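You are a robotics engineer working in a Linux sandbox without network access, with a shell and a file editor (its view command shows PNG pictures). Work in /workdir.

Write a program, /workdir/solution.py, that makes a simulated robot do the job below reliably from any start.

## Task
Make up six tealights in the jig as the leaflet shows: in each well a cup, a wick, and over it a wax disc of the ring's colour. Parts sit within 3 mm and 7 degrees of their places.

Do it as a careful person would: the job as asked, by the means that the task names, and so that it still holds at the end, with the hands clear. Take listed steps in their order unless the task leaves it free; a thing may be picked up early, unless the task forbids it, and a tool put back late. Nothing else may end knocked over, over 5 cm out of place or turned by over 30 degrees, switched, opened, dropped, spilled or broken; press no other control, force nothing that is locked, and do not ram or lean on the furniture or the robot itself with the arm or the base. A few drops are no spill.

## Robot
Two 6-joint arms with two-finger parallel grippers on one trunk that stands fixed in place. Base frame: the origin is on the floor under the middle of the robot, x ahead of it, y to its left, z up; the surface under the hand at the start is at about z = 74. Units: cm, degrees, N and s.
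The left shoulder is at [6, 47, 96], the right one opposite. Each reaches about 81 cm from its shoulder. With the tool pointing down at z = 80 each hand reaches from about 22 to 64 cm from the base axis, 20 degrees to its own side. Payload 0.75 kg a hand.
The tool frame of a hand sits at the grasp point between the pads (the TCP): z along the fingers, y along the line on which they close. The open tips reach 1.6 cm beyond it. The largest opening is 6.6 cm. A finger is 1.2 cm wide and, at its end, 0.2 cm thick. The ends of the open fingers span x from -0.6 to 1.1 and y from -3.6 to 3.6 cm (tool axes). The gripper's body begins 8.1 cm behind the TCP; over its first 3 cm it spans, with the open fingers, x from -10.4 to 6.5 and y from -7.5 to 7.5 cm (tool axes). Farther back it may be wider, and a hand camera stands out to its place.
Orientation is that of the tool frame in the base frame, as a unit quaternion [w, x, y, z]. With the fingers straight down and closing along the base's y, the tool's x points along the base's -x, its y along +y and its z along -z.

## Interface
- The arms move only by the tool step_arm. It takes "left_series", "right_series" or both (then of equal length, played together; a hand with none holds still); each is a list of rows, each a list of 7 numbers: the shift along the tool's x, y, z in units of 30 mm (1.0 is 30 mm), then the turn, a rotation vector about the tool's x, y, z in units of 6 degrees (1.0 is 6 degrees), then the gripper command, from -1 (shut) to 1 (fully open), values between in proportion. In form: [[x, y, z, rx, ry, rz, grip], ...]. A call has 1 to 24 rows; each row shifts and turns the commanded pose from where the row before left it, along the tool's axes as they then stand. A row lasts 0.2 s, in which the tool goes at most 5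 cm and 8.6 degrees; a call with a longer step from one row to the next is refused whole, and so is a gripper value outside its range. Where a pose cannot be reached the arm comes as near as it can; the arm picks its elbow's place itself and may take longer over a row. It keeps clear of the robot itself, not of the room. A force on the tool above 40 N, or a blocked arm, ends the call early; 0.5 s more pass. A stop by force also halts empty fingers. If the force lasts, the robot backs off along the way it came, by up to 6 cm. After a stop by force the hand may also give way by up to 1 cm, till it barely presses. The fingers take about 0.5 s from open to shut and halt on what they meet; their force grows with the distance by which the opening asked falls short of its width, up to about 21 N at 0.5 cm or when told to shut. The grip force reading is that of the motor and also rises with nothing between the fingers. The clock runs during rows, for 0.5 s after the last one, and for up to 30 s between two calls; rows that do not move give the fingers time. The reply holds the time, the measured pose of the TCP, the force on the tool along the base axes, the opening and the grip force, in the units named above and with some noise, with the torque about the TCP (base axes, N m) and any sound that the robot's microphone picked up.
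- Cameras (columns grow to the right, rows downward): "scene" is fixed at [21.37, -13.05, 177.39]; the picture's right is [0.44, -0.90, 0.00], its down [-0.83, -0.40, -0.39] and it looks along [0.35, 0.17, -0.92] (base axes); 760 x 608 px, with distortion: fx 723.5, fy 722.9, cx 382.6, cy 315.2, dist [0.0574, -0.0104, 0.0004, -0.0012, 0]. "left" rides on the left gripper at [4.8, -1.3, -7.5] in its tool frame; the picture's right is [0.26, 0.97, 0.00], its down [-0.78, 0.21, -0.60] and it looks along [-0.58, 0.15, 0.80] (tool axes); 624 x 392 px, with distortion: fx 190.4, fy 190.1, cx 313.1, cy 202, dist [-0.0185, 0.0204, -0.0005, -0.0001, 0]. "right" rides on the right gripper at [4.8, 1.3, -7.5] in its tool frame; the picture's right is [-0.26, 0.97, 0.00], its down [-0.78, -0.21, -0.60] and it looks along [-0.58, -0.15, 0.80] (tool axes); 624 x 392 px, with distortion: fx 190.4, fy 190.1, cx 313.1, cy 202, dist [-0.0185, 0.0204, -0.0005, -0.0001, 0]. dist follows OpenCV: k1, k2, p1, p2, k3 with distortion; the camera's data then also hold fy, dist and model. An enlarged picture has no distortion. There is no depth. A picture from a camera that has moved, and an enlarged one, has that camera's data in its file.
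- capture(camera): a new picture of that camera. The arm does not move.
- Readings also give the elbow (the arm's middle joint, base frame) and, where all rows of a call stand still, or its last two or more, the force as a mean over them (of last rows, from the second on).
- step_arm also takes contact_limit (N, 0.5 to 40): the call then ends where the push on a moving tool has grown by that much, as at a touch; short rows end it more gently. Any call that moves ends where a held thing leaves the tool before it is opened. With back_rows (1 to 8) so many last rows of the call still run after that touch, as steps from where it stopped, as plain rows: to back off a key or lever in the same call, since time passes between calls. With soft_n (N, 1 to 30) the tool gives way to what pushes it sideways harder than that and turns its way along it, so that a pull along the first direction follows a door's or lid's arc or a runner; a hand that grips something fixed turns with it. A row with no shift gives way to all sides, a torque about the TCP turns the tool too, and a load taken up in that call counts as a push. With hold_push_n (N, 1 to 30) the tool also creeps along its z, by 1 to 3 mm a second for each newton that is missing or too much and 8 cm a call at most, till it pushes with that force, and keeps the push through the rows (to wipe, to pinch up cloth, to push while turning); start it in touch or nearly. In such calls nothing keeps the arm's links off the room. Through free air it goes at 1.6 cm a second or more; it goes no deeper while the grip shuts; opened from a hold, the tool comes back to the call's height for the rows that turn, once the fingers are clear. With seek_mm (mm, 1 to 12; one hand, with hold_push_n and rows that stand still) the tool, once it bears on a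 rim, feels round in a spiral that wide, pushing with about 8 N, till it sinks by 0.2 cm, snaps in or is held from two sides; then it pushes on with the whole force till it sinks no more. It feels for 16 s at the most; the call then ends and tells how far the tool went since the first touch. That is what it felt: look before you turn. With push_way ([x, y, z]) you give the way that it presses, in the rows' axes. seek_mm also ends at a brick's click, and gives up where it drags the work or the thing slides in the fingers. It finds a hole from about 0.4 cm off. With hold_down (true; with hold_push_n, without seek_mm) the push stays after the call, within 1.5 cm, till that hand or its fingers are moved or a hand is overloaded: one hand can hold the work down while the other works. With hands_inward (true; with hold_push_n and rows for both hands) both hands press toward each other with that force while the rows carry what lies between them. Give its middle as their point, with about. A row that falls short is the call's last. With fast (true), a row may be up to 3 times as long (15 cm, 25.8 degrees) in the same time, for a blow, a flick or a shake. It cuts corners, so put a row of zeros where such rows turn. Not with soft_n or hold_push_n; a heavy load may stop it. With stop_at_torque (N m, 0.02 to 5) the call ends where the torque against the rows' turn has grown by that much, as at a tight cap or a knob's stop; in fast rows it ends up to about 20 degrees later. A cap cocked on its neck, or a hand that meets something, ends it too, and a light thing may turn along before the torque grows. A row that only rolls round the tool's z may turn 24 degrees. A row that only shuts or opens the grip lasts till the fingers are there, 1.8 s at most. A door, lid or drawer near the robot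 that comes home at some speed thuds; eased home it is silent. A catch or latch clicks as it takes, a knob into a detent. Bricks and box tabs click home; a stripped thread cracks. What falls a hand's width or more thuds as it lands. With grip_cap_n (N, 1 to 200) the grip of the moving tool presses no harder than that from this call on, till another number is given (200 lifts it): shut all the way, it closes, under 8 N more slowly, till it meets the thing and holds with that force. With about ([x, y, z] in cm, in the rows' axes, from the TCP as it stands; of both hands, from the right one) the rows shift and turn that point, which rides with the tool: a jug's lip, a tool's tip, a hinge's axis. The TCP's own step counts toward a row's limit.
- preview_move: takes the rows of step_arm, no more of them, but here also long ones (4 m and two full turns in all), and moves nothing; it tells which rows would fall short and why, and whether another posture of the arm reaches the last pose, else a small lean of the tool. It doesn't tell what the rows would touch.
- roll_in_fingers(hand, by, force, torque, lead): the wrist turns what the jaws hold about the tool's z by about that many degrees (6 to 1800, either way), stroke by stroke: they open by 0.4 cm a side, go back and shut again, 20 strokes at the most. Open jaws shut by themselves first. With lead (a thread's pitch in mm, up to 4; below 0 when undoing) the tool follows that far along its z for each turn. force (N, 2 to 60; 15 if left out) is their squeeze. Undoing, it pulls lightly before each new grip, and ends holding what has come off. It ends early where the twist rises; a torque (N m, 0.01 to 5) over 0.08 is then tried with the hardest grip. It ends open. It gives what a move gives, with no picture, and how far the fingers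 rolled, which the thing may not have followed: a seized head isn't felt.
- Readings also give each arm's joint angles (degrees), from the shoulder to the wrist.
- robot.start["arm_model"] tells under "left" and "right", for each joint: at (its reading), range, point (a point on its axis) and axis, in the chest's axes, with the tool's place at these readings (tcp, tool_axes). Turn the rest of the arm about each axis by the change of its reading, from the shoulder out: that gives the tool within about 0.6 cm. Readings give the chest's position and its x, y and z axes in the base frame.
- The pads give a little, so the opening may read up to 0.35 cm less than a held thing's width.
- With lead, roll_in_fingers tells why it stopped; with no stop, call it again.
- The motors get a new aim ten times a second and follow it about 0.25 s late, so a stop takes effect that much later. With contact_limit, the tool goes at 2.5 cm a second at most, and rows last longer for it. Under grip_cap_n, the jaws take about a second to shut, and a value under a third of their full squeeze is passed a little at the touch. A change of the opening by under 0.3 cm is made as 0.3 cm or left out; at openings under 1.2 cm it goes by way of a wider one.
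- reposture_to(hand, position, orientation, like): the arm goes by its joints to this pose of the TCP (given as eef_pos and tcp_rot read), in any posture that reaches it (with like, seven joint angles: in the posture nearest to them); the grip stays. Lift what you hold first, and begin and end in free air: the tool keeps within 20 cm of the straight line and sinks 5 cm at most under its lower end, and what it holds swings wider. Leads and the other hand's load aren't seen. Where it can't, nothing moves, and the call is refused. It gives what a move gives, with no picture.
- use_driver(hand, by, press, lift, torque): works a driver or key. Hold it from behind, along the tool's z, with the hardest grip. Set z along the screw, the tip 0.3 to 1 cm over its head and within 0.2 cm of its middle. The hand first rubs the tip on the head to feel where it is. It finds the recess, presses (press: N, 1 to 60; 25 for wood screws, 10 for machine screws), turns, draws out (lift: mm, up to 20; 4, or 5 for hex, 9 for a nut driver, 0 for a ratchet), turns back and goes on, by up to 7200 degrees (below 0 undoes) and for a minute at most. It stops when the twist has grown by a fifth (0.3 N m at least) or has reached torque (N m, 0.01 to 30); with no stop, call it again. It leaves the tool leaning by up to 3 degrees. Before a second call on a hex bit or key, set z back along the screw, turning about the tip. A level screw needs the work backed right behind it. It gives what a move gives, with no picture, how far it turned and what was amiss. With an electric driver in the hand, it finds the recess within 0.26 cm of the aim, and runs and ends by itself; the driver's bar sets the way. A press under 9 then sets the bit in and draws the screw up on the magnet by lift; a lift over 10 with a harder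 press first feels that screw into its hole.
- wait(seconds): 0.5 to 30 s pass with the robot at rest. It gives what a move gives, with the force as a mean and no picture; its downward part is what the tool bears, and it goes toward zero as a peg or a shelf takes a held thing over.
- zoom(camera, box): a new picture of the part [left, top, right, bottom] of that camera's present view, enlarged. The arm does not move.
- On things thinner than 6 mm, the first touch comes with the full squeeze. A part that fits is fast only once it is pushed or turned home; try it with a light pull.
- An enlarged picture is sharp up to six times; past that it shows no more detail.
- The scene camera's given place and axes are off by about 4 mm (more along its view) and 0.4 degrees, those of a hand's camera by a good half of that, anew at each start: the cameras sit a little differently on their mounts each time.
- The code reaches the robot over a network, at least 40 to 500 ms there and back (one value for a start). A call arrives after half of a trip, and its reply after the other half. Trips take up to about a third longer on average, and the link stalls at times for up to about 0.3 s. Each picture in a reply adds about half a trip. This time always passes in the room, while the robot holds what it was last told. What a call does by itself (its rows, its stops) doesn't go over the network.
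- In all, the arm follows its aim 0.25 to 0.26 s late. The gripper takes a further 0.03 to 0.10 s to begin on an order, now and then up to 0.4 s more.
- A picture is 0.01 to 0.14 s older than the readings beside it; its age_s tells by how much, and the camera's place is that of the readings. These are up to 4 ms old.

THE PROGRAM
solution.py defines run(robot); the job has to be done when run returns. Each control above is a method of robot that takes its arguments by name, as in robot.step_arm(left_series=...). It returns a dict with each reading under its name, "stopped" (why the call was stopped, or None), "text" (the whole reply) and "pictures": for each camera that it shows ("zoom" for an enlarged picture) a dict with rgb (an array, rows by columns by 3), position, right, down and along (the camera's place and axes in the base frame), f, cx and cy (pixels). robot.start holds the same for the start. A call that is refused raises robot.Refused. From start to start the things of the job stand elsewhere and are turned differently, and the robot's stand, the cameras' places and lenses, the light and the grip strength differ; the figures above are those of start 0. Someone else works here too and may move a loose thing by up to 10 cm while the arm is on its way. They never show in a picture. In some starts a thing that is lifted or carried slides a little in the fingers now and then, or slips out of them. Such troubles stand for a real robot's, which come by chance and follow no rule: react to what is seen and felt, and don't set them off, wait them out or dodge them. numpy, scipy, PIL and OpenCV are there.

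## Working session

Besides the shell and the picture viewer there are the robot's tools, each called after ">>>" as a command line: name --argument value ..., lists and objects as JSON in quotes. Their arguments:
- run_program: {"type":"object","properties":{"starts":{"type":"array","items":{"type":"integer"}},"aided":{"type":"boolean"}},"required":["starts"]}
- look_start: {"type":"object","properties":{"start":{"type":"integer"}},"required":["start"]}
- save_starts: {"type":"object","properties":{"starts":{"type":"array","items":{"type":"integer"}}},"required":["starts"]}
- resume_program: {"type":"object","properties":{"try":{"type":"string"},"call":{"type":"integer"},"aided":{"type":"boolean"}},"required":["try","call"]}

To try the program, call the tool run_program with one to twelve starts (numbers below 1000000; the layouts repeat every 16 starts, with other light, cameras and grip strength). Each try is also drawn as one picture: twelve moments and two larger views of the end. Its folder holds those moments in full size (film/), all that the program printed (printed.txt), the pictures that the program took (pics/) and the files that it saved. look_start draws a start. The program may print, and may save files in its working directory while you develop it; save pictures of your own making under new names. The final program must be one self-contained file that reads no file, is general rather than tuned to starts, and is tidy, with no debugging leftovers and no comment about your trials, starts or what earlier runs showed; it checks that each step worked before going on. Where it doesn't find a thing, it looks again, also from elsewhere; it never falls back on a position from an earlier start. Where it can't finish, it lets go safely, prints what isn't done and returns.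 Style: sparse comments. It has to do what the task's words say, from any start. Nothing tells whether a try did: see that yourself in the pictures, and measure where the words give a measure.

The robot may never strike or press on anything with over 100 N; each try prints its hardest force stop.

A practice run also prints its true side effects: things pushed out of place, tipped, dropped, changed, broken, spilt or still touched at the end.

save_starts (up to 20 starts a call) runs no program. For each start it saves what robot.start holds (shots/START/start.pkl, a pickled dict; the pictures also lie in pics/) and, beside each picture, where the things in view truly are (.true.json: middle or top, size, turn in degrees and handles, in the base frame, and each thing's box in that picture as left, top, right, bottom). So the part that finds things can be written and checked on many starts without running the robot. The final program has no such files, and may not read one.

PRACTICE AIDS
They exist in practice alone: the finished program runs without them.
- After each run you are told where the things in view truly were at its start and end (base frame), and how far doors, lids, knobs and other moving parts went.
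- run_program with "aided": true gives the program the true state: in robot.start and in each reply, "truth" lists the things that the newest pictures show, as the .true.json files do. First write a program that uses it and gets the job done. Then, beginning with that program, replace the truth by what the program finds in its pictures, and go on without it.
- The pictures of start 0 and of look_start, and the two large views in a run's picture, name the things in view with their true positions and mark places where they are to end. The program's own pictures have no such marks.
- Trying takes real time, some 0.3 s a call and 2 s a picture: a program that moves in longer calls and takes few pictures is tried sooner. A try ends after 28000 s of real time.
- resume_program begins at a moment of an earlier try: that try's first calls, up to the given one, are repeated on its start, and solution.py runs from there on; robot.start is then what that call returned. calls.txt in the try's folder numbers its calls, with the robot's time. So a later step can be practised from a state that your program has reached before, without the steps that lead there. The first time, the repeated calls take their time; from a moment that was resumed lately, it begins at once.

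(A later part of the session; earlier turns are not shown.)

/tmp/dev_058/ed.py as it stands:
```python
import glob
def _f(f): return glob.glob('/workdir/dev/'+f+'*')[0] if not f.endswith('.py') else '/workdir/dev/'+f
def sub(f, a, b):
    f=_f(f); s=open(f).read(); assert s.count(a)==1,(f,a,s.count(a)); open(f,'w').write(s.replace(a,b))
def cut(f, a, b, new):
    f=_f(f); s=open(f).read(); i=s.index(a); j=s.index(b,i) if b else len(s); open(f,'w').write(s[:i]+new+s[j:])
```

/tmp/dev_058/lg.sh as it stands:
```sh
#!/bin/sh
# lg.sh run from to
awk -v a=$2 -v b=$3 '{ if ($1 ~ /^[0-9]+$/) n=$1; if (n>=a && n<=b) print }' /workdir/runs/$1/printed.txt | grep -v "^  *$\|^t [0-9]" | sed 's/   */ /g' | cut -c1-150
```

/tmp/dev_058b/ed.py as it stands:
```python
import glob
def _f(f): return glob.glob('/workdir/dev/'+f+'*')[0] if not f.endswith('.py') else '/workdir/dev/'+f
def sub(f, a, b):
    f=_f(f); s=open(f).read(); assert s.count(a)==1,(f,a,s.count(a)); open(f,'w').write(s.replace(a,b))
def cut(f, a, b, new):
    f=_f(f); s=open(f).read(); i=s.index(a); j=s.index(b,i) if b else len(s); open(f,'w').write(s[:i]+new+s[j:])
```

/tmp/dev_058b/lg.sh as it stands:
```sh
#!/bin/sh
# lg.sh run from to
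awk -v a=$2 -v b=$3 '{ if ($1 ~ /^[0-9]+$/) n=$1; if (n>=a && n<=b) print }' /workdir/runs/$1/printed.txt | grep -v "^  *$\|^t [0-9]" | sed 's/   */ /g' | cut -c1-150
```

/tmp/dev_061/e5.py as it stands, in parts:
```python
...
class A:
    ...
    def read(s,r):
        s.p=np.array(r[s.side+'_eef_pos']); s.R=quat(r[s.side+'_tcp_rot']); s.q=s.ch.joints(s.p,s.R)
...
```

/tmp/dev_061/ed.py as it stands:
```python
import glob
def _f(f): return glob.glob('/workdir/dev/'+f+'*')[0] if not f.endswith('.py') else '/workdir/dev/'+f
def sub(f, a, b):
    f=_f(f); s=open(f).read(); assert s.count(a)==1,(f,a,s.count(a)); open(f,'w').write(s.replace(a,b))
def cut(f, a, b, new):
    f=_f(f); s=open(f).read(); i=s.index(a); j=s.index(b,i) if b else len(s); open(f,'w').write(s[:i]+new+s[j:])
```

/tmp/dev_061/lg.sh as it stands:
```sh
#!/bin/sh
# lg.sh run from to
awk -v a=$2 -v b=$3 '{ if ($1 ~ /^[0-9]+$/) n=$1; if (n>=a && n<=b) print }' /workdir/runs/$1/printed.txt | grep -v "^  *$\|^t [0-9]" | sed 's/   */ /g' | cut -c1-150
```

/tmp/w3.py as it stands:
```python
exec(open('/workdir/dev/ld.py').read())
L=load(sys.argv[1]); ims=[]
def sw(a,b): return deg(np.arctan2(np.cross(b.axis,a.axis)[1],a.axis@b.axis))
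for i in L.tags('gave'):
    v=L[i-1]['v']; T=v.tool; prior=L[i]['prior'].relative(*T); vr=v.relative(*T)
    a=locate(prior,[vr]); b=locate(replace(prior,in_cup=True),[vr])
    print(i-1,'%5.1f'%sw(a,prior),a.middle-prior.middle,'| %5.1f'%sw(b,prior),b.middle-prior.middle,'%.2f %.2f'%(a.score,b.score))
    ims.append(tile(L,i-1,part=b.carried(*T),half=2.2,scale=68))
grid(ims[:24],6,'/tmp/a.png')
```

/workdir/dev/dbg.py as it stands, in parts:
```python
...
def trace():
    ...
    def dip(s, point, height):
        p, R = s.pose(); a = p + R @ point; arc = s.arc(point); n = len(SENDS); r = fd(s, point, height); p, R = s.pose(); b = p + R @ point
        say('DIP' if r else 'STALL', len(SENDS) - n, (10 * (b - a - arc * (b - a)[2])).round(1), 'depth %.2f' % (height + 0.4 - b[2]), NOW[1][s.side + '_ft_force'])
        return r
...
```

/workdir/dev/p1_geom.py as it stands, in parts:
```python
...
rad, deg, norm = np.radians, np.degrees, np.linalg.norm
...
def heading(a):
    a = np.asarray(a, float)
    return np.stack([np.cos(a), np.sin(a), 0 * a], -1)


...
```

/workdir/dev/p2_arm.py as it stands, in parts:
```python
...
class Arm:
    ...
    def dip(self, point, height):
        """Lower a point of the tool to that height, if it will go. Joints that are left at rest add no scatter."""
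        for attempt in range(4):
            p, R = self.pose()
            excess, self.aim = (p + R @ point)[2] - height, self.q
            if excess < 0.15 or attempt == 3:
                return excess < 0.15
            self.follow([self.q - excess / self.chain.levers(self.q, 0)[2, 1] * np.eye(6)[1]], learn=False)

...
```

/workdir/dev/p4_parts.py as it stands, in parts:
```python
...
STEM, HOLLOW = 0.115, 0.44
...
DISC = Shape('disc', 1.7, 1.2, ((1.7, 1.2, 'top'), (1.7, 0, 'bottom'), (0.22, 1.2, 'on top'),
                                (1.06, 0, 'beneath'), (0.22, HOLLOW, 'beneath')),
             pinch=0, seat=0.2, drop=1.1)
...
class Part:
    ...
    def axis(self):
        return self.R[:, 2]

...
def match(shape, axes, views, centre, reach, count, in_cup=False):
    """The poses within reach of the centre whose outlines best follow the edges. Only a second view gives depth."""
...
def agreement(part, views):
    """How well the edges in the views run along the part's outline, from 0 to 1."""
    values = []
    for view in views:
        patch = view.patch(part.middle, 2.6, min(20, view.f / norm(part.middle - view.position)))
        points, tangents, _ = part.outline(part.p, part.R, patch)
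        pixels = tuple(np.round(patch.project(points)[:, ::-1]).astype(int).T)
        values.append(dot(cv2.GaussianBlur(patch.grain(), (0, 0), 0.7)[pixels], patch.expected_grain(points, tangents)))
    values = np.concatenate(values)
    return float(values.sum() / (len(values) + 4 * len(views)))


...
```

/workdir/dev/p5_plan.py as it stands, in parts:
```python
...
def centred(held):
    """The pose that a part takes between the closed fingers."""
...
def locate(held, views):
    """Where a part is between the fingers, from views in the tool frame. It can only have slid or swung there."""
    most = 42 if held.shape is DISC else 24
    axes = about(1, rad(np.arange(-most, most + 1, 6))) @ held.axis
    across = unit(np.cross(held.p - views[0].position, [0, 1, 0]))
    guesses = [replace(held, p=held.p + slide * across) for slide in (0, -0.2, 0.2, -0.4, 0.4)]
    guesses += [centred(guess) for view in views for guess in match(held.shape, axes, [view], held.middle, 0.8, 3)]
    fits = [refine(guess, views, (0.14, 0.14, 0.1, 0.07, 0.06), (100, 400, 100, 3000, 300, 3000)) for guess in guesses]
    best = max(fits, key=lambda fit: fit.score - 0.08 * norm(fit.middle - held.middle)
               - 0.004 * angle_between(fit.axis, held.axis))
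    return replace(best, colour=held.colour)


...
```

View /tmp/a.png

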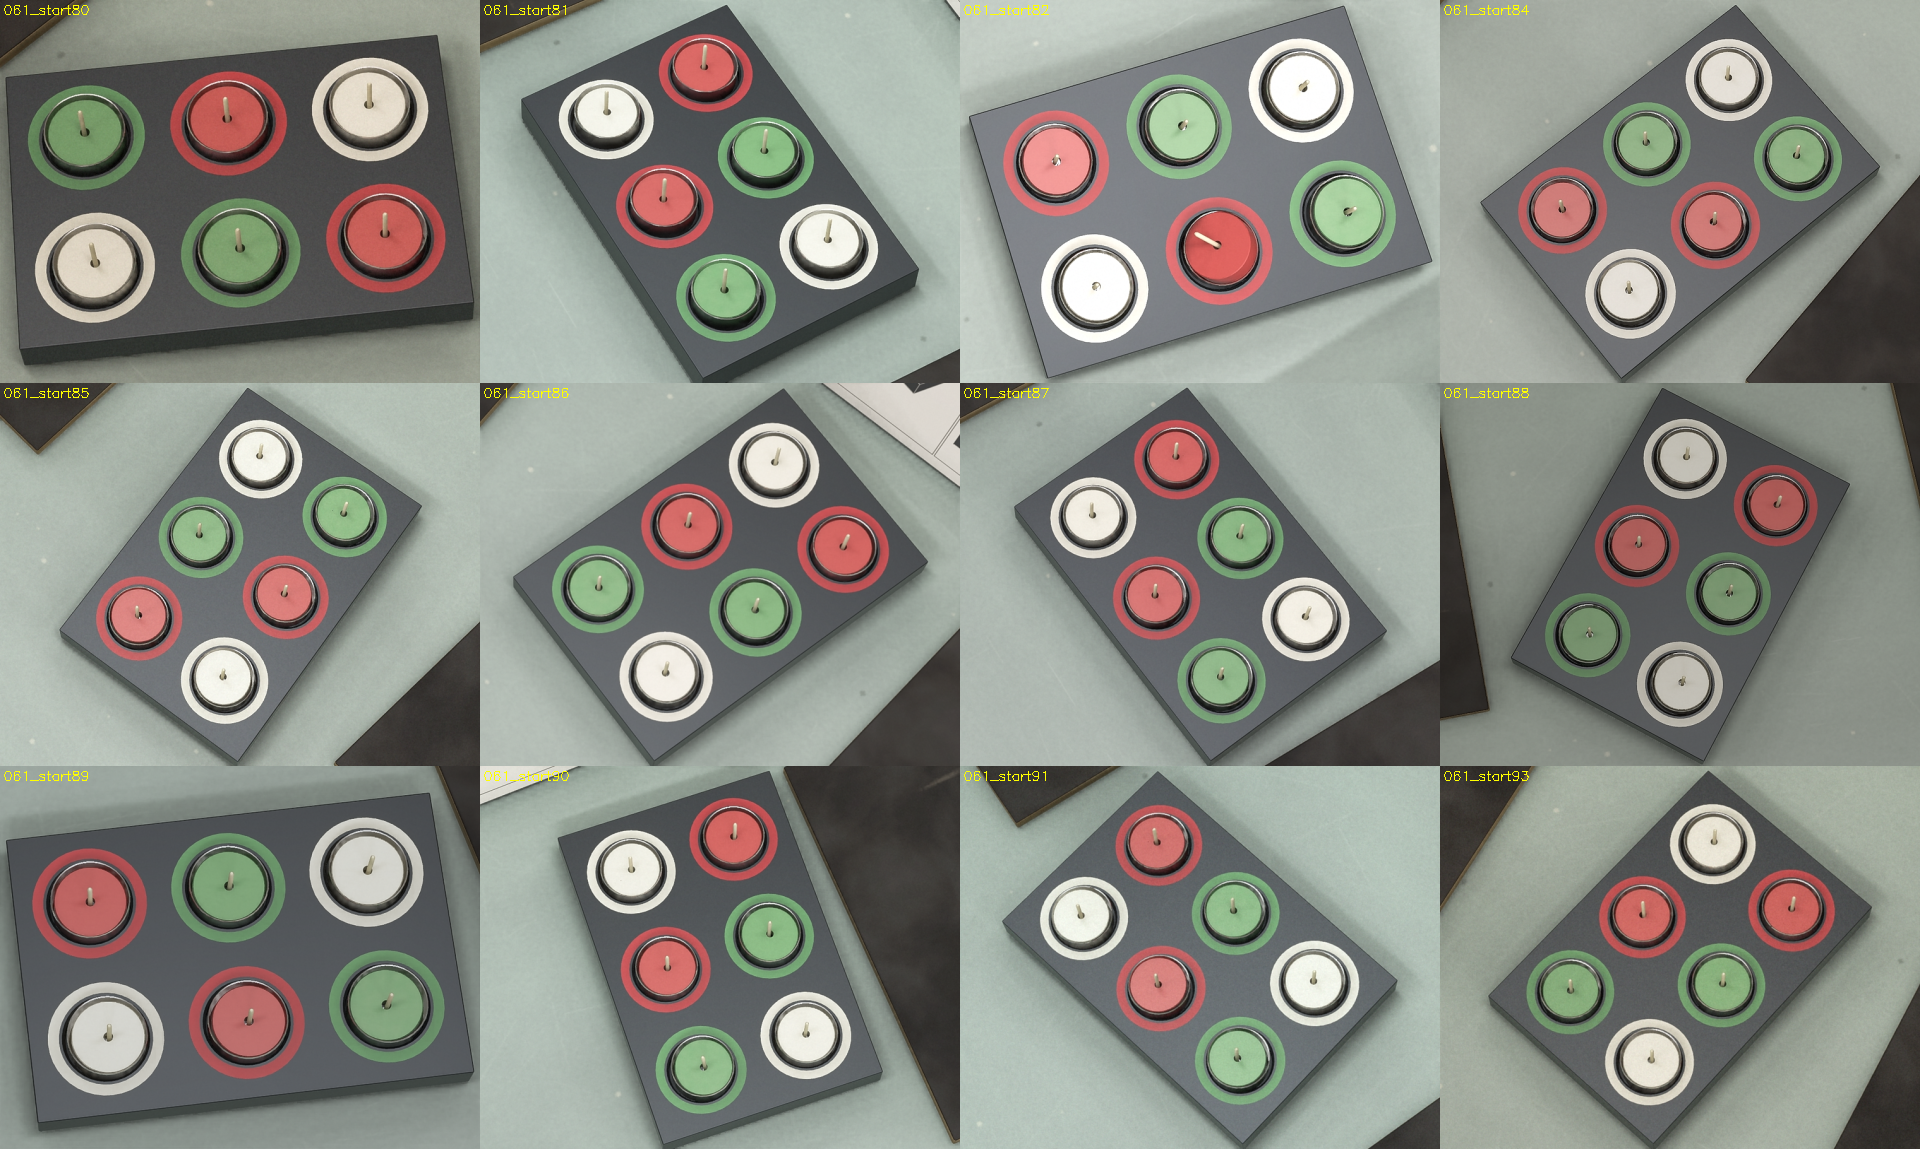

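```bash
cd /workdir && cat > /tmp/x.py <<'E'
exec(open('/workdir/dev/ed.py').read())
sub('p5_plan',"""    guesses += [centred(guess) for view in views for guess in match(held.shape, axes, [view], held.middle, 0.8, 3)]
""","""    for view in views:
        guesses += map(centred, match(held.shape, axes, [view], held.middle, 0.8, 3, held.in_cup))
""")
E
python3 /tmp/x.py; python3 /tmp/w3.py 063_start82; sh dev/lg.sh 063_start82 0 1000 | grep -i "offset\|dip\|stall\|gave\|firm\|seated\|centred\|held" | cut -c1-140
```

```text
84  -0.8 [ 0.01 -0.   -0.02] |  -0.2 [ 0.03 -0.   -0.03] 0.77 0.75
86  -9.9 [-0.02  0.   -0.04] | -10.9 [-0.05  0.   -0.02] 0.70 0.66
88   3.5 [-0.01 -0.    0.02] |   3.2 [-0.02 -0.    0.03] 0.71 0.63
90   3.9 [-0.   -0.01 -0.01] |   3.3 [-0.04 -0.01  0.02] 0.67 0.57
111  -0.3 [-0.   -0.   -0.01] |   0.8 [ 0.01  0.   -0.  ] 0.81 0.78
113 -11.6 [-0.05  0.01 -0.04] | -16.6 [-0.1  -0.01 -0.03] 0.75 0.71
115   0.4 [ 0.01  0.   -0.01] |   0.1 [ 0.01 -0.   -0.  ] 0.75 0.72
152  -1.3 [ 0.01 -0.   -0.02] |  -1.2 [ 0.02 -0.   -0.03] 0.69 0.72
154  -2.5 [-0.   -0.01  0.01] |  -2.7 [-0.01 -0.01  0.02] 0.61 0.56
172   0.0 [-0.03  0.    0.03] |   0.0 [-0.02 -0.01  0.02] 0.74 0.74
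174  -1.5 [ 0.02 -0.   -0.02] |  12.0 [-0.92 -0.03 -0.37] 0.62 0.73
192   1.0 [-0.03  0.    0.02] |  -0.1 [ 0.01  0.   -0.01] 0.53 0.69
194  -8.6 [-0.07  0.   -0.  ] |  -8.8 [-0.08 -0.01  0.01] 0.62 0.60
196   1.8 [-0.04 -0.    0.02] |   0.3 [-0.   -0.   -0.01] 0.60 0.59
214  -0.5 [-0.  0.  0.] |  -0.3 [ 0.01  0.   -0.01] 0.71 0.70
216  -2.1 [ 0.03  0.   -0.03] |  -2.1 [ 0.03  0.   -0.03] 0.66 0.61
 76 1237 held [ 0.4 -0. 2.39] beta 11 d [ 0.07 -0. 0.08] 3.2 deg s0.80 w 3.36
 81 1246 held [ 0.4 -0. 2.41] beta 13 d [-0.01 -0. 0.02] 1.8 deg s0.73 w 3.36
 83 1246 SEATED 3 <wick [30.86 0.3 75.64] t0@-70 s0.53> off [0.02 0.07 0. ]
 84 1246 TIP OFFSET [0.4, 0]
 84 1258 DIP 3 [0.2 0. 0. ] depth 0.33 [-3.4, -5.8, 2.5]
 85 1258 firm d [ 0.01 -0. -0.02] 0.7 deg s0.77 w 3.36
 86 1258 RIM OFFSET [0.25, 0]
 86 1262 DIP 1 [-0. 0. 0.] depth 0.28 [-1.9, -4.5, 3.0]
 87 1262 GAVE d [-0.02 0. -0.04] 9.9 deg s0.70 w 3.36
 88 1278 STALL 3 [0.8 0.5 0. ] depth 0.11 [-1.0, -2.3, 5.1]
 89 1278 firm d [-0.01 -0. 0.03] 3.5 deg s0.71 w 3.36
 90 1300 DIP 3 [-0. 0.2 0. ] depth 0.28 [-4.3, -8.1, 3.2]
 91 1300 firm d [-0. -0.01 -0.01] 3.9 deg s0.66 w 3.36
 94 1308 NOT SEATED 3 <disc [30.75 0.05 76.43] t18@48 s0.69> off [ 0.04 -0.03 0.66]
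 95 1328 CENTRED unhooked
 97 1335 SEATED 3 <disc [30.75 0.29 75.61] t0@124 s0.78> off [-0.08 0.07 -0.13]
 103 1360 held [0.1 0.01 2.3 ] beta 1 d [0.12 0.01 0.2 ] 0.9 deg s0.80 w 3.33
 108 1370 held [0.07 0. 2.33] beta 2 d [-0.04 -0. 0.03] 2.2 deg s0.66 w 3.33
 110 1370 SEATED 0 <wick [35.59 -7.69 75.65] t0@-158 s0.57> off [-0.07 0.11 -0. ]
 111 1370 TIP OFFSET [0, 0]
 111 1383 DIP 1 [0.3 0.3 0. ] depth 0.47 [-0.6, -1.6, 2.9]
 112 1383 firm d [-0. -0. -0.01] 0.3 deg s0.81 w 3.33
 113 1383 RIM OFFSET [-0.25, 0]
 113 1387 DIP 2 [-0.3 0. 0. ] depth 0.27 [-4.0, -5.3, 3.6]
 114 1387 GAVE d [-0.05 0.01 -0.04] 11.6 deg s0.75 w 3.33
 115 1402 DIP 1 [-0.7 -0.7 0. ] depth 0.45 [-3.4, -5.2, 3.0]
 116 1402 firm d [ 0.01 0. -0.01] 0.4 deg s0.75 w 3.33
 119 1410 SEATED 0 <disc [35.54 -7.83 75.64] t0@21 s0.82> off [-0.11 -0.03 -0.11]
 125 1432 held [ 0.1 -0.01 2.02] beta 8 d [-0.11 -0.01 -0.12] 0.6 deg s0.78 w 3.33
 130 1445 held [ 0.11 -0.01 2.01] beta 8 d [ 0.01 -0. -0.02] 0.1 deg s0.69 w 3.33
 132 1445 SEATED 1 <wick [29.24 -6.16 75.66] t0@-146 s0.56> off [0.01 0.02 0. ]
 133 1445 TIP OFFSET [0, 0.3]
 133 1455 STALL 3 [-1.9 -1.7 0. ] depth 0.21 [-2.8, -4.9, 2.7]
 144 1504 held [-0.01 0. 2.17] beta 1 d [-0.01 0. 0.06] 0.9 deg s0.75 w 3.39
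 149 1515 held [0. 0.01 2.17] beta 0 d [ 0.02 0. -0.01] 0.2 deg s0.65 w 3.39
 151 1515 SEATED 2 <wick [37.2 -1.35 75.65] t0@-7 s0.58> off [-0.08 0.07 0. ]
 152 1515 TIP OFFSET [0, 0]
 152 1528 DIP 1 [0.3 0.6 0. ] depth 0.38 [-2.2, -3.4, 1.0]
 153 1528 firm d [ 0.01 -0. -0.02] 1.4 deg s0.69 w 3.39
 154 1528 RIM OFFSET [0, 0.25]
 154 1535 DIP 1 [0.8 0.2 0. ] depth 0.37 [-5.5, -9.2, 1.1]
 155 1535 firm d [-0.01 -0.01 0.01] 2.6 deg s0.61 w 3.39
 158 1542 SEATED 2 <disc [37.3 -1.34 75.66] t0@65 s0.79> off [ 0.01 0.08 -0.09]
 164 1570 held [1.12 0.02 2.22] beta 50 d [-0.1 0.02 0.03] 2.8 deg s0.68 w 3.29
 169 1583 held [1.06 0.04 2.33] beta 50 d [-0.06 0.01 0.12] 0.5 deg s0.75 w 3.29
 171 1583 SEATED 4 <wick [38.94 5.05 75.66] t0@-139 s0.44> off [0.04 0.02 0. ]
 172 1583 TIP OFFSET [-0.3, 0]
 172 1591 DIP 3 [0.6 0.6 0. ] depth 0.30 [-3.3, -9.6, 4.5]
 173 1591 firm d [-0.03 0. 0.03] 0.1 deg s0.74 w 3.29
 174 1591 RIM OFFSET [0.18, 0.18]
 174 1596 DIP 1 [-0.3 -0.3 0. ] depth 0.43 [-3.3, -9.8, 3.9]
 175 1596 firm d [ 0.02 -0. -0.02] 1.5 deg s0.62 w 3.29
 178 1604 SEATED 4 <disc [38.81 5.11 75.76] t0@-118 s0.59> off [-0.09 0.09 0.01]
 184 1632 held [0.56 0. 2.26] beta 30 d [-0.21 0. -0.01] 0.5 deg s0.63 w 3.39
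 189 1645 held [ 0.58 -0. 2.28] beta 28 d [ 0.01 -0. 0.01] 1.3 deg s0.70 w 3.39
 191 1645 SEATED 5 <wick [32.51 6.7 75.65] t0@78 s0.60> off [0.04 0.06 0.01]
 192 1645 TIP OFFSET [0, 0]
 192 1654 DIP 1 [-0.6 0.1 0. ] depth 0.39 [-1.1, -4.9, 3.3]
 193 1654 firm d [-0.04 0. 0.03] 1.2 deg s0.55 w 3.39
 194 1654 RIM OFFSET [-0.18, 0.18]
 194 1661 STALL 3 [0.4 1.3 0. ] depth 0.11 [-5.8, -11.6, 5.7]
 195 1661 GAVE d [-0.07 0. -0. ] 8.5 deg s0.63 w 3.39
 196 1681 DIP 2 [1.2 0.8 0. ] depth 0.34 [-3.4, -6.7, 2.4]
 197 1681 firm d [-0.03 -0. 0.02] 2.0 deg s0.61 w 3.39
 200 1688 SEATED 5 <disc [32.42 6.64 75.68] t0@-0 s0.70> off [-0.06 -0.01 -0.07]
 206 1714 held [ 0.37 -0. 2.45] beta 7 d [ 0.12 -0. 0.23] 0.4 deg s0.83 w 3.33
 211 1726 held [ 0.36 -0. 2.5 ] beta 8 d [-0. -0. 0.05] 1.4 deg s0.66 w 3.33
 213 1726 SEATED 1 <wick [29.23 -6.22 75.64] t0@-155 s0.58> off [-0.01 -0.06 -0. ]
 214 1726 TIP OFFSET [0.2, 0]
 214 1733 DIP 2 [0. 0.3 0. ] depth 0.31 [-2.1, -3.3, 3.3]
 215 1733 firm d [-0. 0. 0.] 0.5 deg s0.71 w 3.33
 216 1733 RIM OFFSET [0, 0]
 216 1739 DIP 1 [0.3 0. 0. ] depth 0.34 [-0.6, -2.2, 3.0]
 217 1739 firm d [ 0.03 0. -0.03] 2.1 deg s0.66 w 3.33
 220 1747 SEATED 1 <disc [29.22 -6.19 75.63] t0@102 s0.78> off [-0.01 -0.03 -0.11]
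white [0.01 0.03 0.02] t 1752 placed 18 events: 87 GAVE d; 88 STALL 3; 94 NS 3; 95 CENTRED unhooked; 114 GAVE d; 133 STALL 3; 133 the wick h
```

View /tmp/a.png

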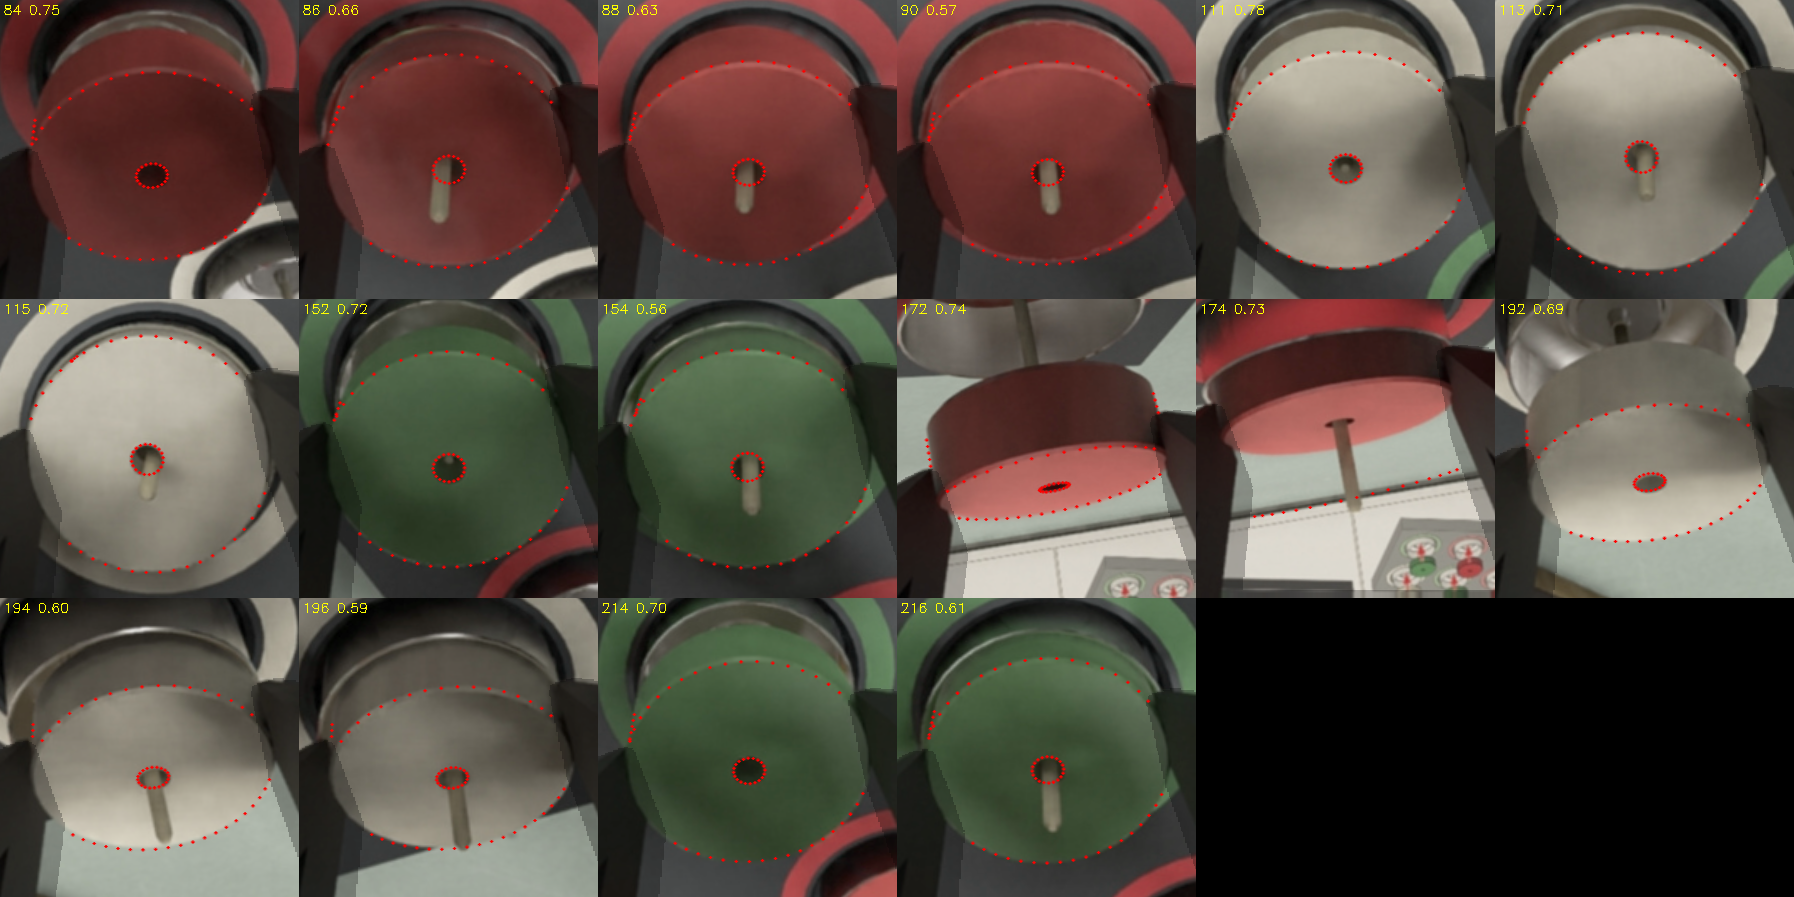

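```bash
cd /workdir && cat > /tmp/x.py <<'E'
exec(open('/workdir/dev/ed.py').read())
sub('p5_plan',"""    for view in views:
        guesses += map(centred, match(held.shape, axes, [view], held.middle, 0.8, 3, held.in_cup))
""","""    guesses += [centred(guess) for view in views for guess in match(held.shape, axes, [view], held.middle, 0.8, 3)]
""")
E
python3 /tmp/x.py; diff dev/p4_parts.py /tmp/dev_061/p4_parts.py; diff dev/p7_do.py /tmp/dev_061/p7_do.py; cat dev/e14.py
```

```text
17c17
<         """Points and tangents of the edges that the view can show; a shiny cup swallows what is low in it."""
---
>         """Points and tangents of the edges that the view can show; a shiny cup swallows the foot of a wick."""
19c19
<         sunk = in_cup and (self is DISC or axis[2] > 0.96)
---
>         sunk = in_cup and axis[2] > 0.96
32c32
<             seen = seen & np.full(len(point), not sunk or height > 1)
---
>             seen = seen & np.full(len(point), not sunk)
54c54
< STEM, HOLLOW = 0.115, 0.44
---
> STEM = 0.115
61c61
<                                 (1.06, 0, 'beneath'), (0.22, HOLLOW, 'beneath')),
---
>                                 (1.06, 0, 'beneath'), (0.22, 0.44, 'beneath')),
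23c23
<             heights = self.table.heights([part for part in self.loose if self.well_under(part) is None], False)
---
>             heights = self.table.heights(self.loose, with_jig=False)
288c288
<             R = self.sink(arm, seat, self.thread(arm, self.wick_tip(well, views), R))
---
>             R = self.thread(arm, self.wick_tip(well, views), seat.p + (CUP.height - shape.seat) * UP, R)
297,308c297,301
<     def thread(self, arm, tip, R):
<         """Pass the hole of the disc over the tip of the wick, which first enters the hollow under it."""
<         R = self.steer(arm, tip + 0.25 * UP, R, 0.15, 0.2, 4)
<         R = self.steer(arm, tip - HOLLOW * UP + 0.3 * arm.arc(self.held.p), R, 0.05, 0.1, 16)
<         if not arm.dip(self.held.p, tip[2] - HOLLOW - 0.4) or self.gave_way(arm):
<             raise Lost('the wick has missed the hole in the disc')
<         return R
< 
<     def sink(self, arm, seat, R):
<         """Feel for the mouth of the cup till the disc goes into it level."""
<         mouth, aside = seat.p + (CUP.height - DISC.seat) * UP, 0
<         for way in heading(rad([0, 120, 240, 60, 180, 300] * 2)):
---
>     def thread(self, arm, tip, mouth, R):
>         """Pass the disc over the tip of the wick, then feel for the mouth of the cup till the disc sinks into it."""
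>         R = self.steer(arm, tip + 0.25 * UP, R, 0.05, 0.12, 16)
>         R = self.steer(arm, tip - 0.6 * UP, R, 0.3, 0.5, 3)
>         for aside in (0, *0.18 * heading(rad([0, 120, 240, 60, 180, 300])), 0):
310,317c303
<             sunk, aside = arm.dip(self.held.p, mouth[2] - 0.4), 0.18 * way
<             if self.gave_way(arm):
<                 aside = 0.12 * unit(R @ self.held.axis * [1, 1, 0])
<                 _, turned, cost = self.choose_delivery(arm, seat, 1.4, R)
<                 if np.isinf(cost[0]):
<                     raise Lost('the disc has swung in the fingers')
<                 R = turned[0]
<             elif sunk:
---
>             if arm.dip(self.held.p, mouth[2] - 0.4):
320,328d305
< 
<     def gave_way(self, arm):
<         """Whether the held part has swung or slid in the fingers; if so, its new pose is kept."""
<         view = arm.look(cube(self.held.carried(*arm.pose()).middle, 2.6))
<         held = locate(self.held, [view.relative(*view.tool)])
<         moved = angle_between(held.axis, self.held.axis) > 4 or norm(held.middle - self.held.middle) > 0.2
<         if moved:
<             self.held = held
<         return moved
def run(robot):
  try:
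    job=Job(robot); trace()
    job.do()
    keep('end',v=job.scene.look(job.jig.bounds(1)))
    summary(job)
  finally: dump()
```

```bash
cd /workdir && for r in runs/058_*; do echo -n "$r: "; grep -E "DIP|STALL" $r/printed.txt | grep -v events | awk '{printf "%s%s ", ($3=="DIP"?"":"S"), $0~/depth/ ? gensub(/.*depth ([-0-9.]+).*/,"\\1","g") : "?"}' 2>/dev/null || grep -E "DIP|STALL" $r/printed.txt | grep -v events | sed -E 's/.*(DIP|STALL).*depth ([-0-9.]+).*/\1\2/' | tr '\n' ' '; echo; done
```

```text
runs/058_start64: 0.39 0.31 0.40 0.33 0.33 0.27 
runs/058_start65: 0.45 0.28 0.45 0.28 0.34 0.52 
runs/058_start66: 0.41 0.25 0.51 0.40 0.45 0.34 
runs/058_start70: 0.39 0.45 0.39 0.29 0.31 S0.19 S0.21 S0.16 S0.16 S0.19 S0.16 S0.18 S0.17 
runs/058_start71: 0.27 0.38 0.27 0.30 0.31 0.31 
runs/058_start72: 0.36 0.40 0.29 0.25 0.38 0.38 
runs/058_start74: 0.28 0.38 0.27 S0.20 0.50 0.28 0.29 
runs/058_start75: 0.26 0.27 0.29 0.29 0.44 0.29 
runs/058_start76: 0.34 0.27 0.29 0.39 S0.17 0.50 0.40 
runs/058_start77: 0.26 0.40 0.52 0.52 0.38 
runs/058_start78: 0.35 0.45 0.27 0.48 0.37 0.40 
runs/058_start79: 0.38 0.25 0.27 0.44 0.38 0.26 
```

```bash
cd /workdir && grep -n "STALL" runs/058_start70/printed.txt | head -1; n=$(grep -n "STALL" runs/058_start70/printed.txt | head -1 | cut -d: -f1); sed -n "$((n-16)),$((n+20))p" runs/058_start70/printed.txt | cut -c1-150
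```

```text
220: 338  1328 STALL 3 [-0.2  0.5  0. ] depth 0.19 [-1.1, -1.7, 4.2]
 321  1249 SEATED 1 <wick [29.66  5.59 75.68] t0@-94 s0.55> off [0.1 0.  0. ]
 322  1252     settle [-0.   0.3 -0.2] (0.05, 0.12, 16) [0.2, 1.7, 3.1]
 322  1254     settle [ 0.1 -0.3 -1.3] (0.3, 0.5, 3) [0.3, 1.2, 2.4]
 322  1256     settle [ 0.2  0.  -1.2] (0.05, 0.12, 16) [-1.2, -1.4, 2.7]
 322  1257 DIP 1 [ 0.  -0.3  0. ] depth 0.31 [-2.3, -6.7, 2.2]
 324  1265 SEATED 1 <disc [29.57  5.53 75.73] t0@72 s0.71> off [ 0.   -0.06 -0.05]
 327  1273   ident <cdisc [ 68.54 -28.44  74.91] t34@-4 s0.73> hover -0.05
 328  1273   grasp right  tilt 23 beta 52 [1.02 0.   2.07] q [ 12.  13. -27.  15.  58.  -2.] room [0.78]
 328  1286     settle [ 0.5  0.5 -0. ] (0.1, 0.06, 6) [4.0, 0.7, 2.5]
 330  1294   held [ 0.93 -0.01  2.01] beta 52 d [-0.15 -0.01 -0.03] 0.7 deg s0.67 w 3.38
 335  1308   held [ 0.94 -0.03  2.04] beta 51 d [ 0.   -0.02  0.03] 1.0 deg s0.74 w 3.38
 337  1308   jig d [ 0.02 -0.01 -0.02] 0.05 deg q0.81
 337  1308 SEATED 5 <wick [40.88 -1.02 75.66] t0@-125 s0.56> off [ 0.01 -0.02  0.  ]
 338  1313     settle [-0.4 -0.  -0.7] (0.05, 0.12, 16) [-1.9, -5.6, -1.7]
 338  1315     settle [-0.7 -0.1  0.3] (0.3, 0.5, 3) [-4.8, -9.8, 3.1]
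 338  1324     settle [ 0.1 -0.2  0. ] (0.05, 0.12, 16) [2.5, 8.5, -2.4]
 338  1328 STALL 3 [-0.2  0.5  0. ] depth 0.19 [-1.1, -1.7, 4.2]
 338  1333     settle [ 0.4 -0.   0.3] (0.05, 0.12, 16) [-0.7, -1.9, -2.0]
 338  1336 STALL 3 [-0.2  0.5  0. ] depth 0.21 [-2.2, -3.5, 5.7]
 338  1338     settle [ 0.3 -0.2  0.1] (0.05, 0.12, 16) [0.8, 0.8, -5.4]
 338  1342 STALL 3 [ 0.2 -0.1  0. ] depth 0.16 [-2.5, -8.9, 4.8]
 338  1343     settle [-0.2  0.3  0.3] (0.05, 0.12, 16) [3.8, 13.2, -5.5]
 338  1347 STALL 3 [-0.1  0.4  0. ] depth 0.16 [-1.4, -4.2, 5.1]
 338  1351     settle [-0.3 -0.3 -0.2] (0.05, 0.12, 16) [-0.4, 0.4, -1.1]
 338  1355 STALL 3 [ 0. -0.  0.] depth 0.19 [-1.6, -3.3, 4.1]
 338  1357     settle [-0.4 -0.3 -0.2] (0.05, 0.12, 16) [0.4, -0.3, -1.5]
 338  1361 STALL 3 [ 0.4 -0.9  0. ] depth 0.16 [-0.6, -2.1, 6.3]
 338  1363     settle [ 0.1 -0.1  0.1] (0.05, 0.12, 16) [0.1, 4.2, -4.5]
 338  1366 STALL 3 [0.5 1.  0. ] depth 0.18 [-2.5, -3.0, 4.3]
 338  1373     settle [0.1 0.1 0.1] (0.05, 0.12, 16) [2.3, 7.2, -1.1]
 338  1377 STALL 3 [0.3 0.4 0. ] depth 0.17 [-1.8, -3.6, 4.8]
 340  1385 NOT SEATED 5 <disc [40.77 -0.95 76.46] t16@-6 s0.68> off [0.06 0.03 0.68]
 341  1397     settle [ 0.2 -0.2  0. ] (0.1, 0.06, 6) [-5.1, -5.9, 2.9]
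 341  1402     settle [0.1 1.2 1.4] (0.2, 0.15, 2) [5.5, 6.9, -0.1]
 341  1410 CENTRED unhooked
 343  1420 SEATED 5 <disc [40.79 -1.03 75.74] t0@-32 s0.52> off [-0.08 -0.03 -0.02]
 344  1440 stroke [25.44  5.72 76.21] [ 0.87 -0.5 ] 4.50 False from [33.58 -0.58 76.21] -30.03
```

```bash
cd /workdir && cat > /tmp/x.py <<'E'
exec(open('/workdir/dev/ed.py').read())
sub('p4_parts',"a shiny cup swallows what is low in it.","a shiny cup swallows the foot of a wick.")
sub('p4_parts',"sunk = in_cup and (self is DISC or axis[2] > 0.96)","sunk = in_cup and axis[2] > 0.96")
sub('p4_parts',"not sunk or height > 1)","not sunk)")
sub('p2_arm',"""            if excess < 0.15 or attempt == 3:
                return excess < 0.15""","""            if excess < 0.12 or attempt == 3:
                return excess < 0.2""")
sub('p7_do',"tip[2] - HOLLOW - 0.4)","tip[2] - HOLLOW - 0.45)")
sub('p7_do',"""        for way in heading(rad([0, 120, 240, 60, 180, 300] * 2)):""","""        for step in (*0.18 * heading(rad([0, 120, 240, 60, 180, 300])), 0, 0, 0):""")
sub('p7_do',"mouth[2] - 0.4), 0.18 * way","mouth[2] - 0.45), step")
sub('p7_do',"self.held.axis) > 4 or","self.held.axis) > 3.2 or")
sub('dbg.py',"height + 0.4 - b[2]","height + 0.45 - b[2]")
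E
python3 /tmp/x.py; ./build.sh e27; cat dev/resume.txt 2>/dev/null | head
```

```text
ARM_MODEL={'left': {'at': [29.66, 7.66, 0.0, 92.62, -0.08, 80.49, 29.58], 'range': [[-175.0, 175.0], [-104.0, 70.0], [0.0, 0.0], [2.0, 178.0], [-175.0, 175.0], [-105.0, 126.0], [-175.0, 175.0]], 'point': [[6.0, 47.0, -4.8], [6.0, 47.0, 0.0], [6.0, 47.0, 0.0], [14.6, 42.1, 28.94], [31.7, 32.36, 25.37], [40.26, 27.5, 23.59], [40.14, 27.58, 13.11]], 'axis': [[0.0, 0.0, -1.0], [0.4948, 0.869, 0.0], [0.0, 0.0, 0.0], [0.4948, 0.869, 0.0], [-0.8551, 0.4869, 0.1784], [0.495, 0.8689, 0.0013], [0.011, -0.0078, 0.9999]], 'slides': [False, False, False, False, False, False, False], 'tcp': [40.04, 27.65, 3.61], 'tool_axes': [[-0.9999, 0.0007, 0.0102], [0.0007, 1.0, 0.0078], [-0.0102, 0.0078, -0.9999]]}, 'right': {'at': [61.95, 27.1, 0.0, 51.93, 0.01, 101.74, 61.88], 'range': [[-175.0, 175.0], [-104.0, 70.0], [0.0, 0.0], [2.0, 178.0], [-175.0, 175.0], [-105.0, 126.0], [-175.0, 175.0]], 'point': [[6.0, -47.0, -4.81], [6.0, -47.0, 0.0], [6.0, -47.0, 0.0], [14.92, -30.26, 23.99], [24.15, -12.93, 27.8], [28.77, -4.27, 29.7], [28.7, -4.39, 19.23]], 'axis': [[0.0, 0.0, 1.0], [-0.8825, 0.4702, 0.0], [0.0, 0.0, 0.0], [-0.8825, 0.4702, 0.0], [0.4616, 0.8664, 0.1902], [-0.8826, 0.4702, 0.0002], [-0.0065, -0.0118, -0.9999]], 'slides': [False, False, False, False, False, False, False], 'tcp': [28.65, -4.5, 9.73], 'tool_axes': [[-1.0, -0.0005, 0.0057], [-0.0006, 0.9999, -0.0118], [-0.0057, -0.0118, -0.9999]]}}
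class Again:
    def __init__(s,robot):
        s.r=robot; st=dict(robot.wait(seconds=0.5)); st['pictures']={c:robot.capture(camera=c)['pictures'][c] for c in ('scene','left','right')}
        st.setdefault('arm_model',ARM_MODEL); st.setdefault('chest position',[0,0,96]); s.start=st
    def __getattr__(s,n): return getattr(s.r,n)
def restock(job,counts):
    """counts: how many parts are in each well"""
    job.begin(); job.loose=[]
    for w,n in enumerate(counts):
```

>>> resume_program --try "061_start82" --call 575

```text
start 82: the program ran to its end; ended at 1818 s after 587 calls; force stops 0; side effects: none; picture: runs/064_start82/film.png
truly, at the start (base frame, cm): tealight jig middle [53.5, -2.0, 75.1], turned -90.0 degrees; tealight cup middle [64.8, 26.1, 75.6], turned 158.0 degrees; wick middle [54.6, 11.7, 75.7], turned 0.0 degrees; cream wax disc middle [47.9, -18.2, 75.5], turned 171.0 degrees; tealight cup middle [50.0, 34.1, 75.6], turned -154.0 degrees; wick middle [45.7, 12.1, 75.7], turned 140.0 degrees; red wax disc middle [41.2, -16.4, 75.1], turned 50.0 degrees; tealight cup middle [67.2, 15.7, 75.6], turned -44.0 degrees; wick middle [54.0, 27.6, 76.6], turned 61.0 degrees; green wax disc middle [61.7, -37.6, 75.5], turned 35.0 degrees; tealight cup middle [59.0, 33.1, 75.6], turned 140.0 degrees; wick middle [50.0, -23.6, 76.6], turned 48.0 degrees; red wax disc middle [68.6, -27.5, 75.2], turned -42.0 degrees; tealight cup middle [48.6, 22.7, 75.6], turned -170.0 degrees; wick middle [58.7, -22.3, 76.6], turned 95.0 degrees; green wax disc middle [61.4, -30.8, 75.5], turned 83.0 degrees
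truly, at the end (base frame, cm): tealight jig middle [33.8, -0.6, 75.1], turned -104.0 degrees; tealight cup middle [29.0, -6.2, 76.3], turned 102.0 degrees; wick middle [38.6, 5.1, 77.4], turned -16.0 degrees; cream wax disc middle [35.4, -7.8, 76.3], turned -166.0 degrees; tealight cup middle [32.3, 6.6, 76.3], turned 154.0 degrees; wick middle [30.6, 0.3, 77.4], turned 111.0 degrees; red wax disc middle [30.6, 0.2, 76.3], turned 16.0 degrees; tealight cup middle [35.4, -7.9, 76.3], turned -86.0 degrees; wick middle [32.3, 6.6, 77.4], turned 21.0 degrees; green wax disc middle [29.1, -6.2, 76.3], turned 86.0 degrees; tealight cup middle [38.6, 5.0, 76.3], turned 94.0 degrees; wick middle [35.4, -7.8, 77.4], turned 82.0 degrees; red wax disc middle [38.7, 5.0, 76.3], turned 113.0 degrees; tealight cup middle [30.6, 0.2, 76.3], turned 166.0 degrees; wick middle [37.1, -1.3, 77.4], turned 117.0 degrees; green wax disc middle [37.0, -1.4, 76.3], turned 113.0 degrees
6 firm d [ 0.01  0.   -0.  ] 0.7 deg s0.63 w 3.29
 232  1801     settle [0.2 0.  0.3] (0.05, 0.12, 16) [-2.1, -4.2, -0.3]
 232  1805 STALL 3 [0.6 0.7 0. ] depth 0.17 [-1.1, -2.3, 5.3]
 233  1805 firm d [0.01 0.   0.01] 2.4 deg s0.63 w 3.29
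 236  1812 SEATED 5 <disc [32.56  6.72 75.67] t0@93 s0.62> off [ 0.1   0.06 -0.06]
                                                                                                                                                                                                                                                                                                                                                                                                                                                                                                                                                                                                                                                                                                                                                                                                                                                                                                                                                                                                                                                                                                                                                                                                                                                                                                                                                                                                                                                                                                                                                                                                                                                                                                                                                                                                                                                                                                                                                                            
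white [0.01 0.03 0.03] t 1818 placed 18 events: 86 STALL 3; 89 GAVE d; 90 STALL 3; 91 GAVE d; 106 SA; 122 GAVE d; 163 STALL 3; 179 SA; 194 STALL 3; 216 STALL 3; 218 STALL 3; 220 STALL 3; 222 STALL 3; 224 STALL 3; 226 STALL 3; 228 STALL 3; 229 GAVE d; 230 STALL 3; 232 STALL 3
```

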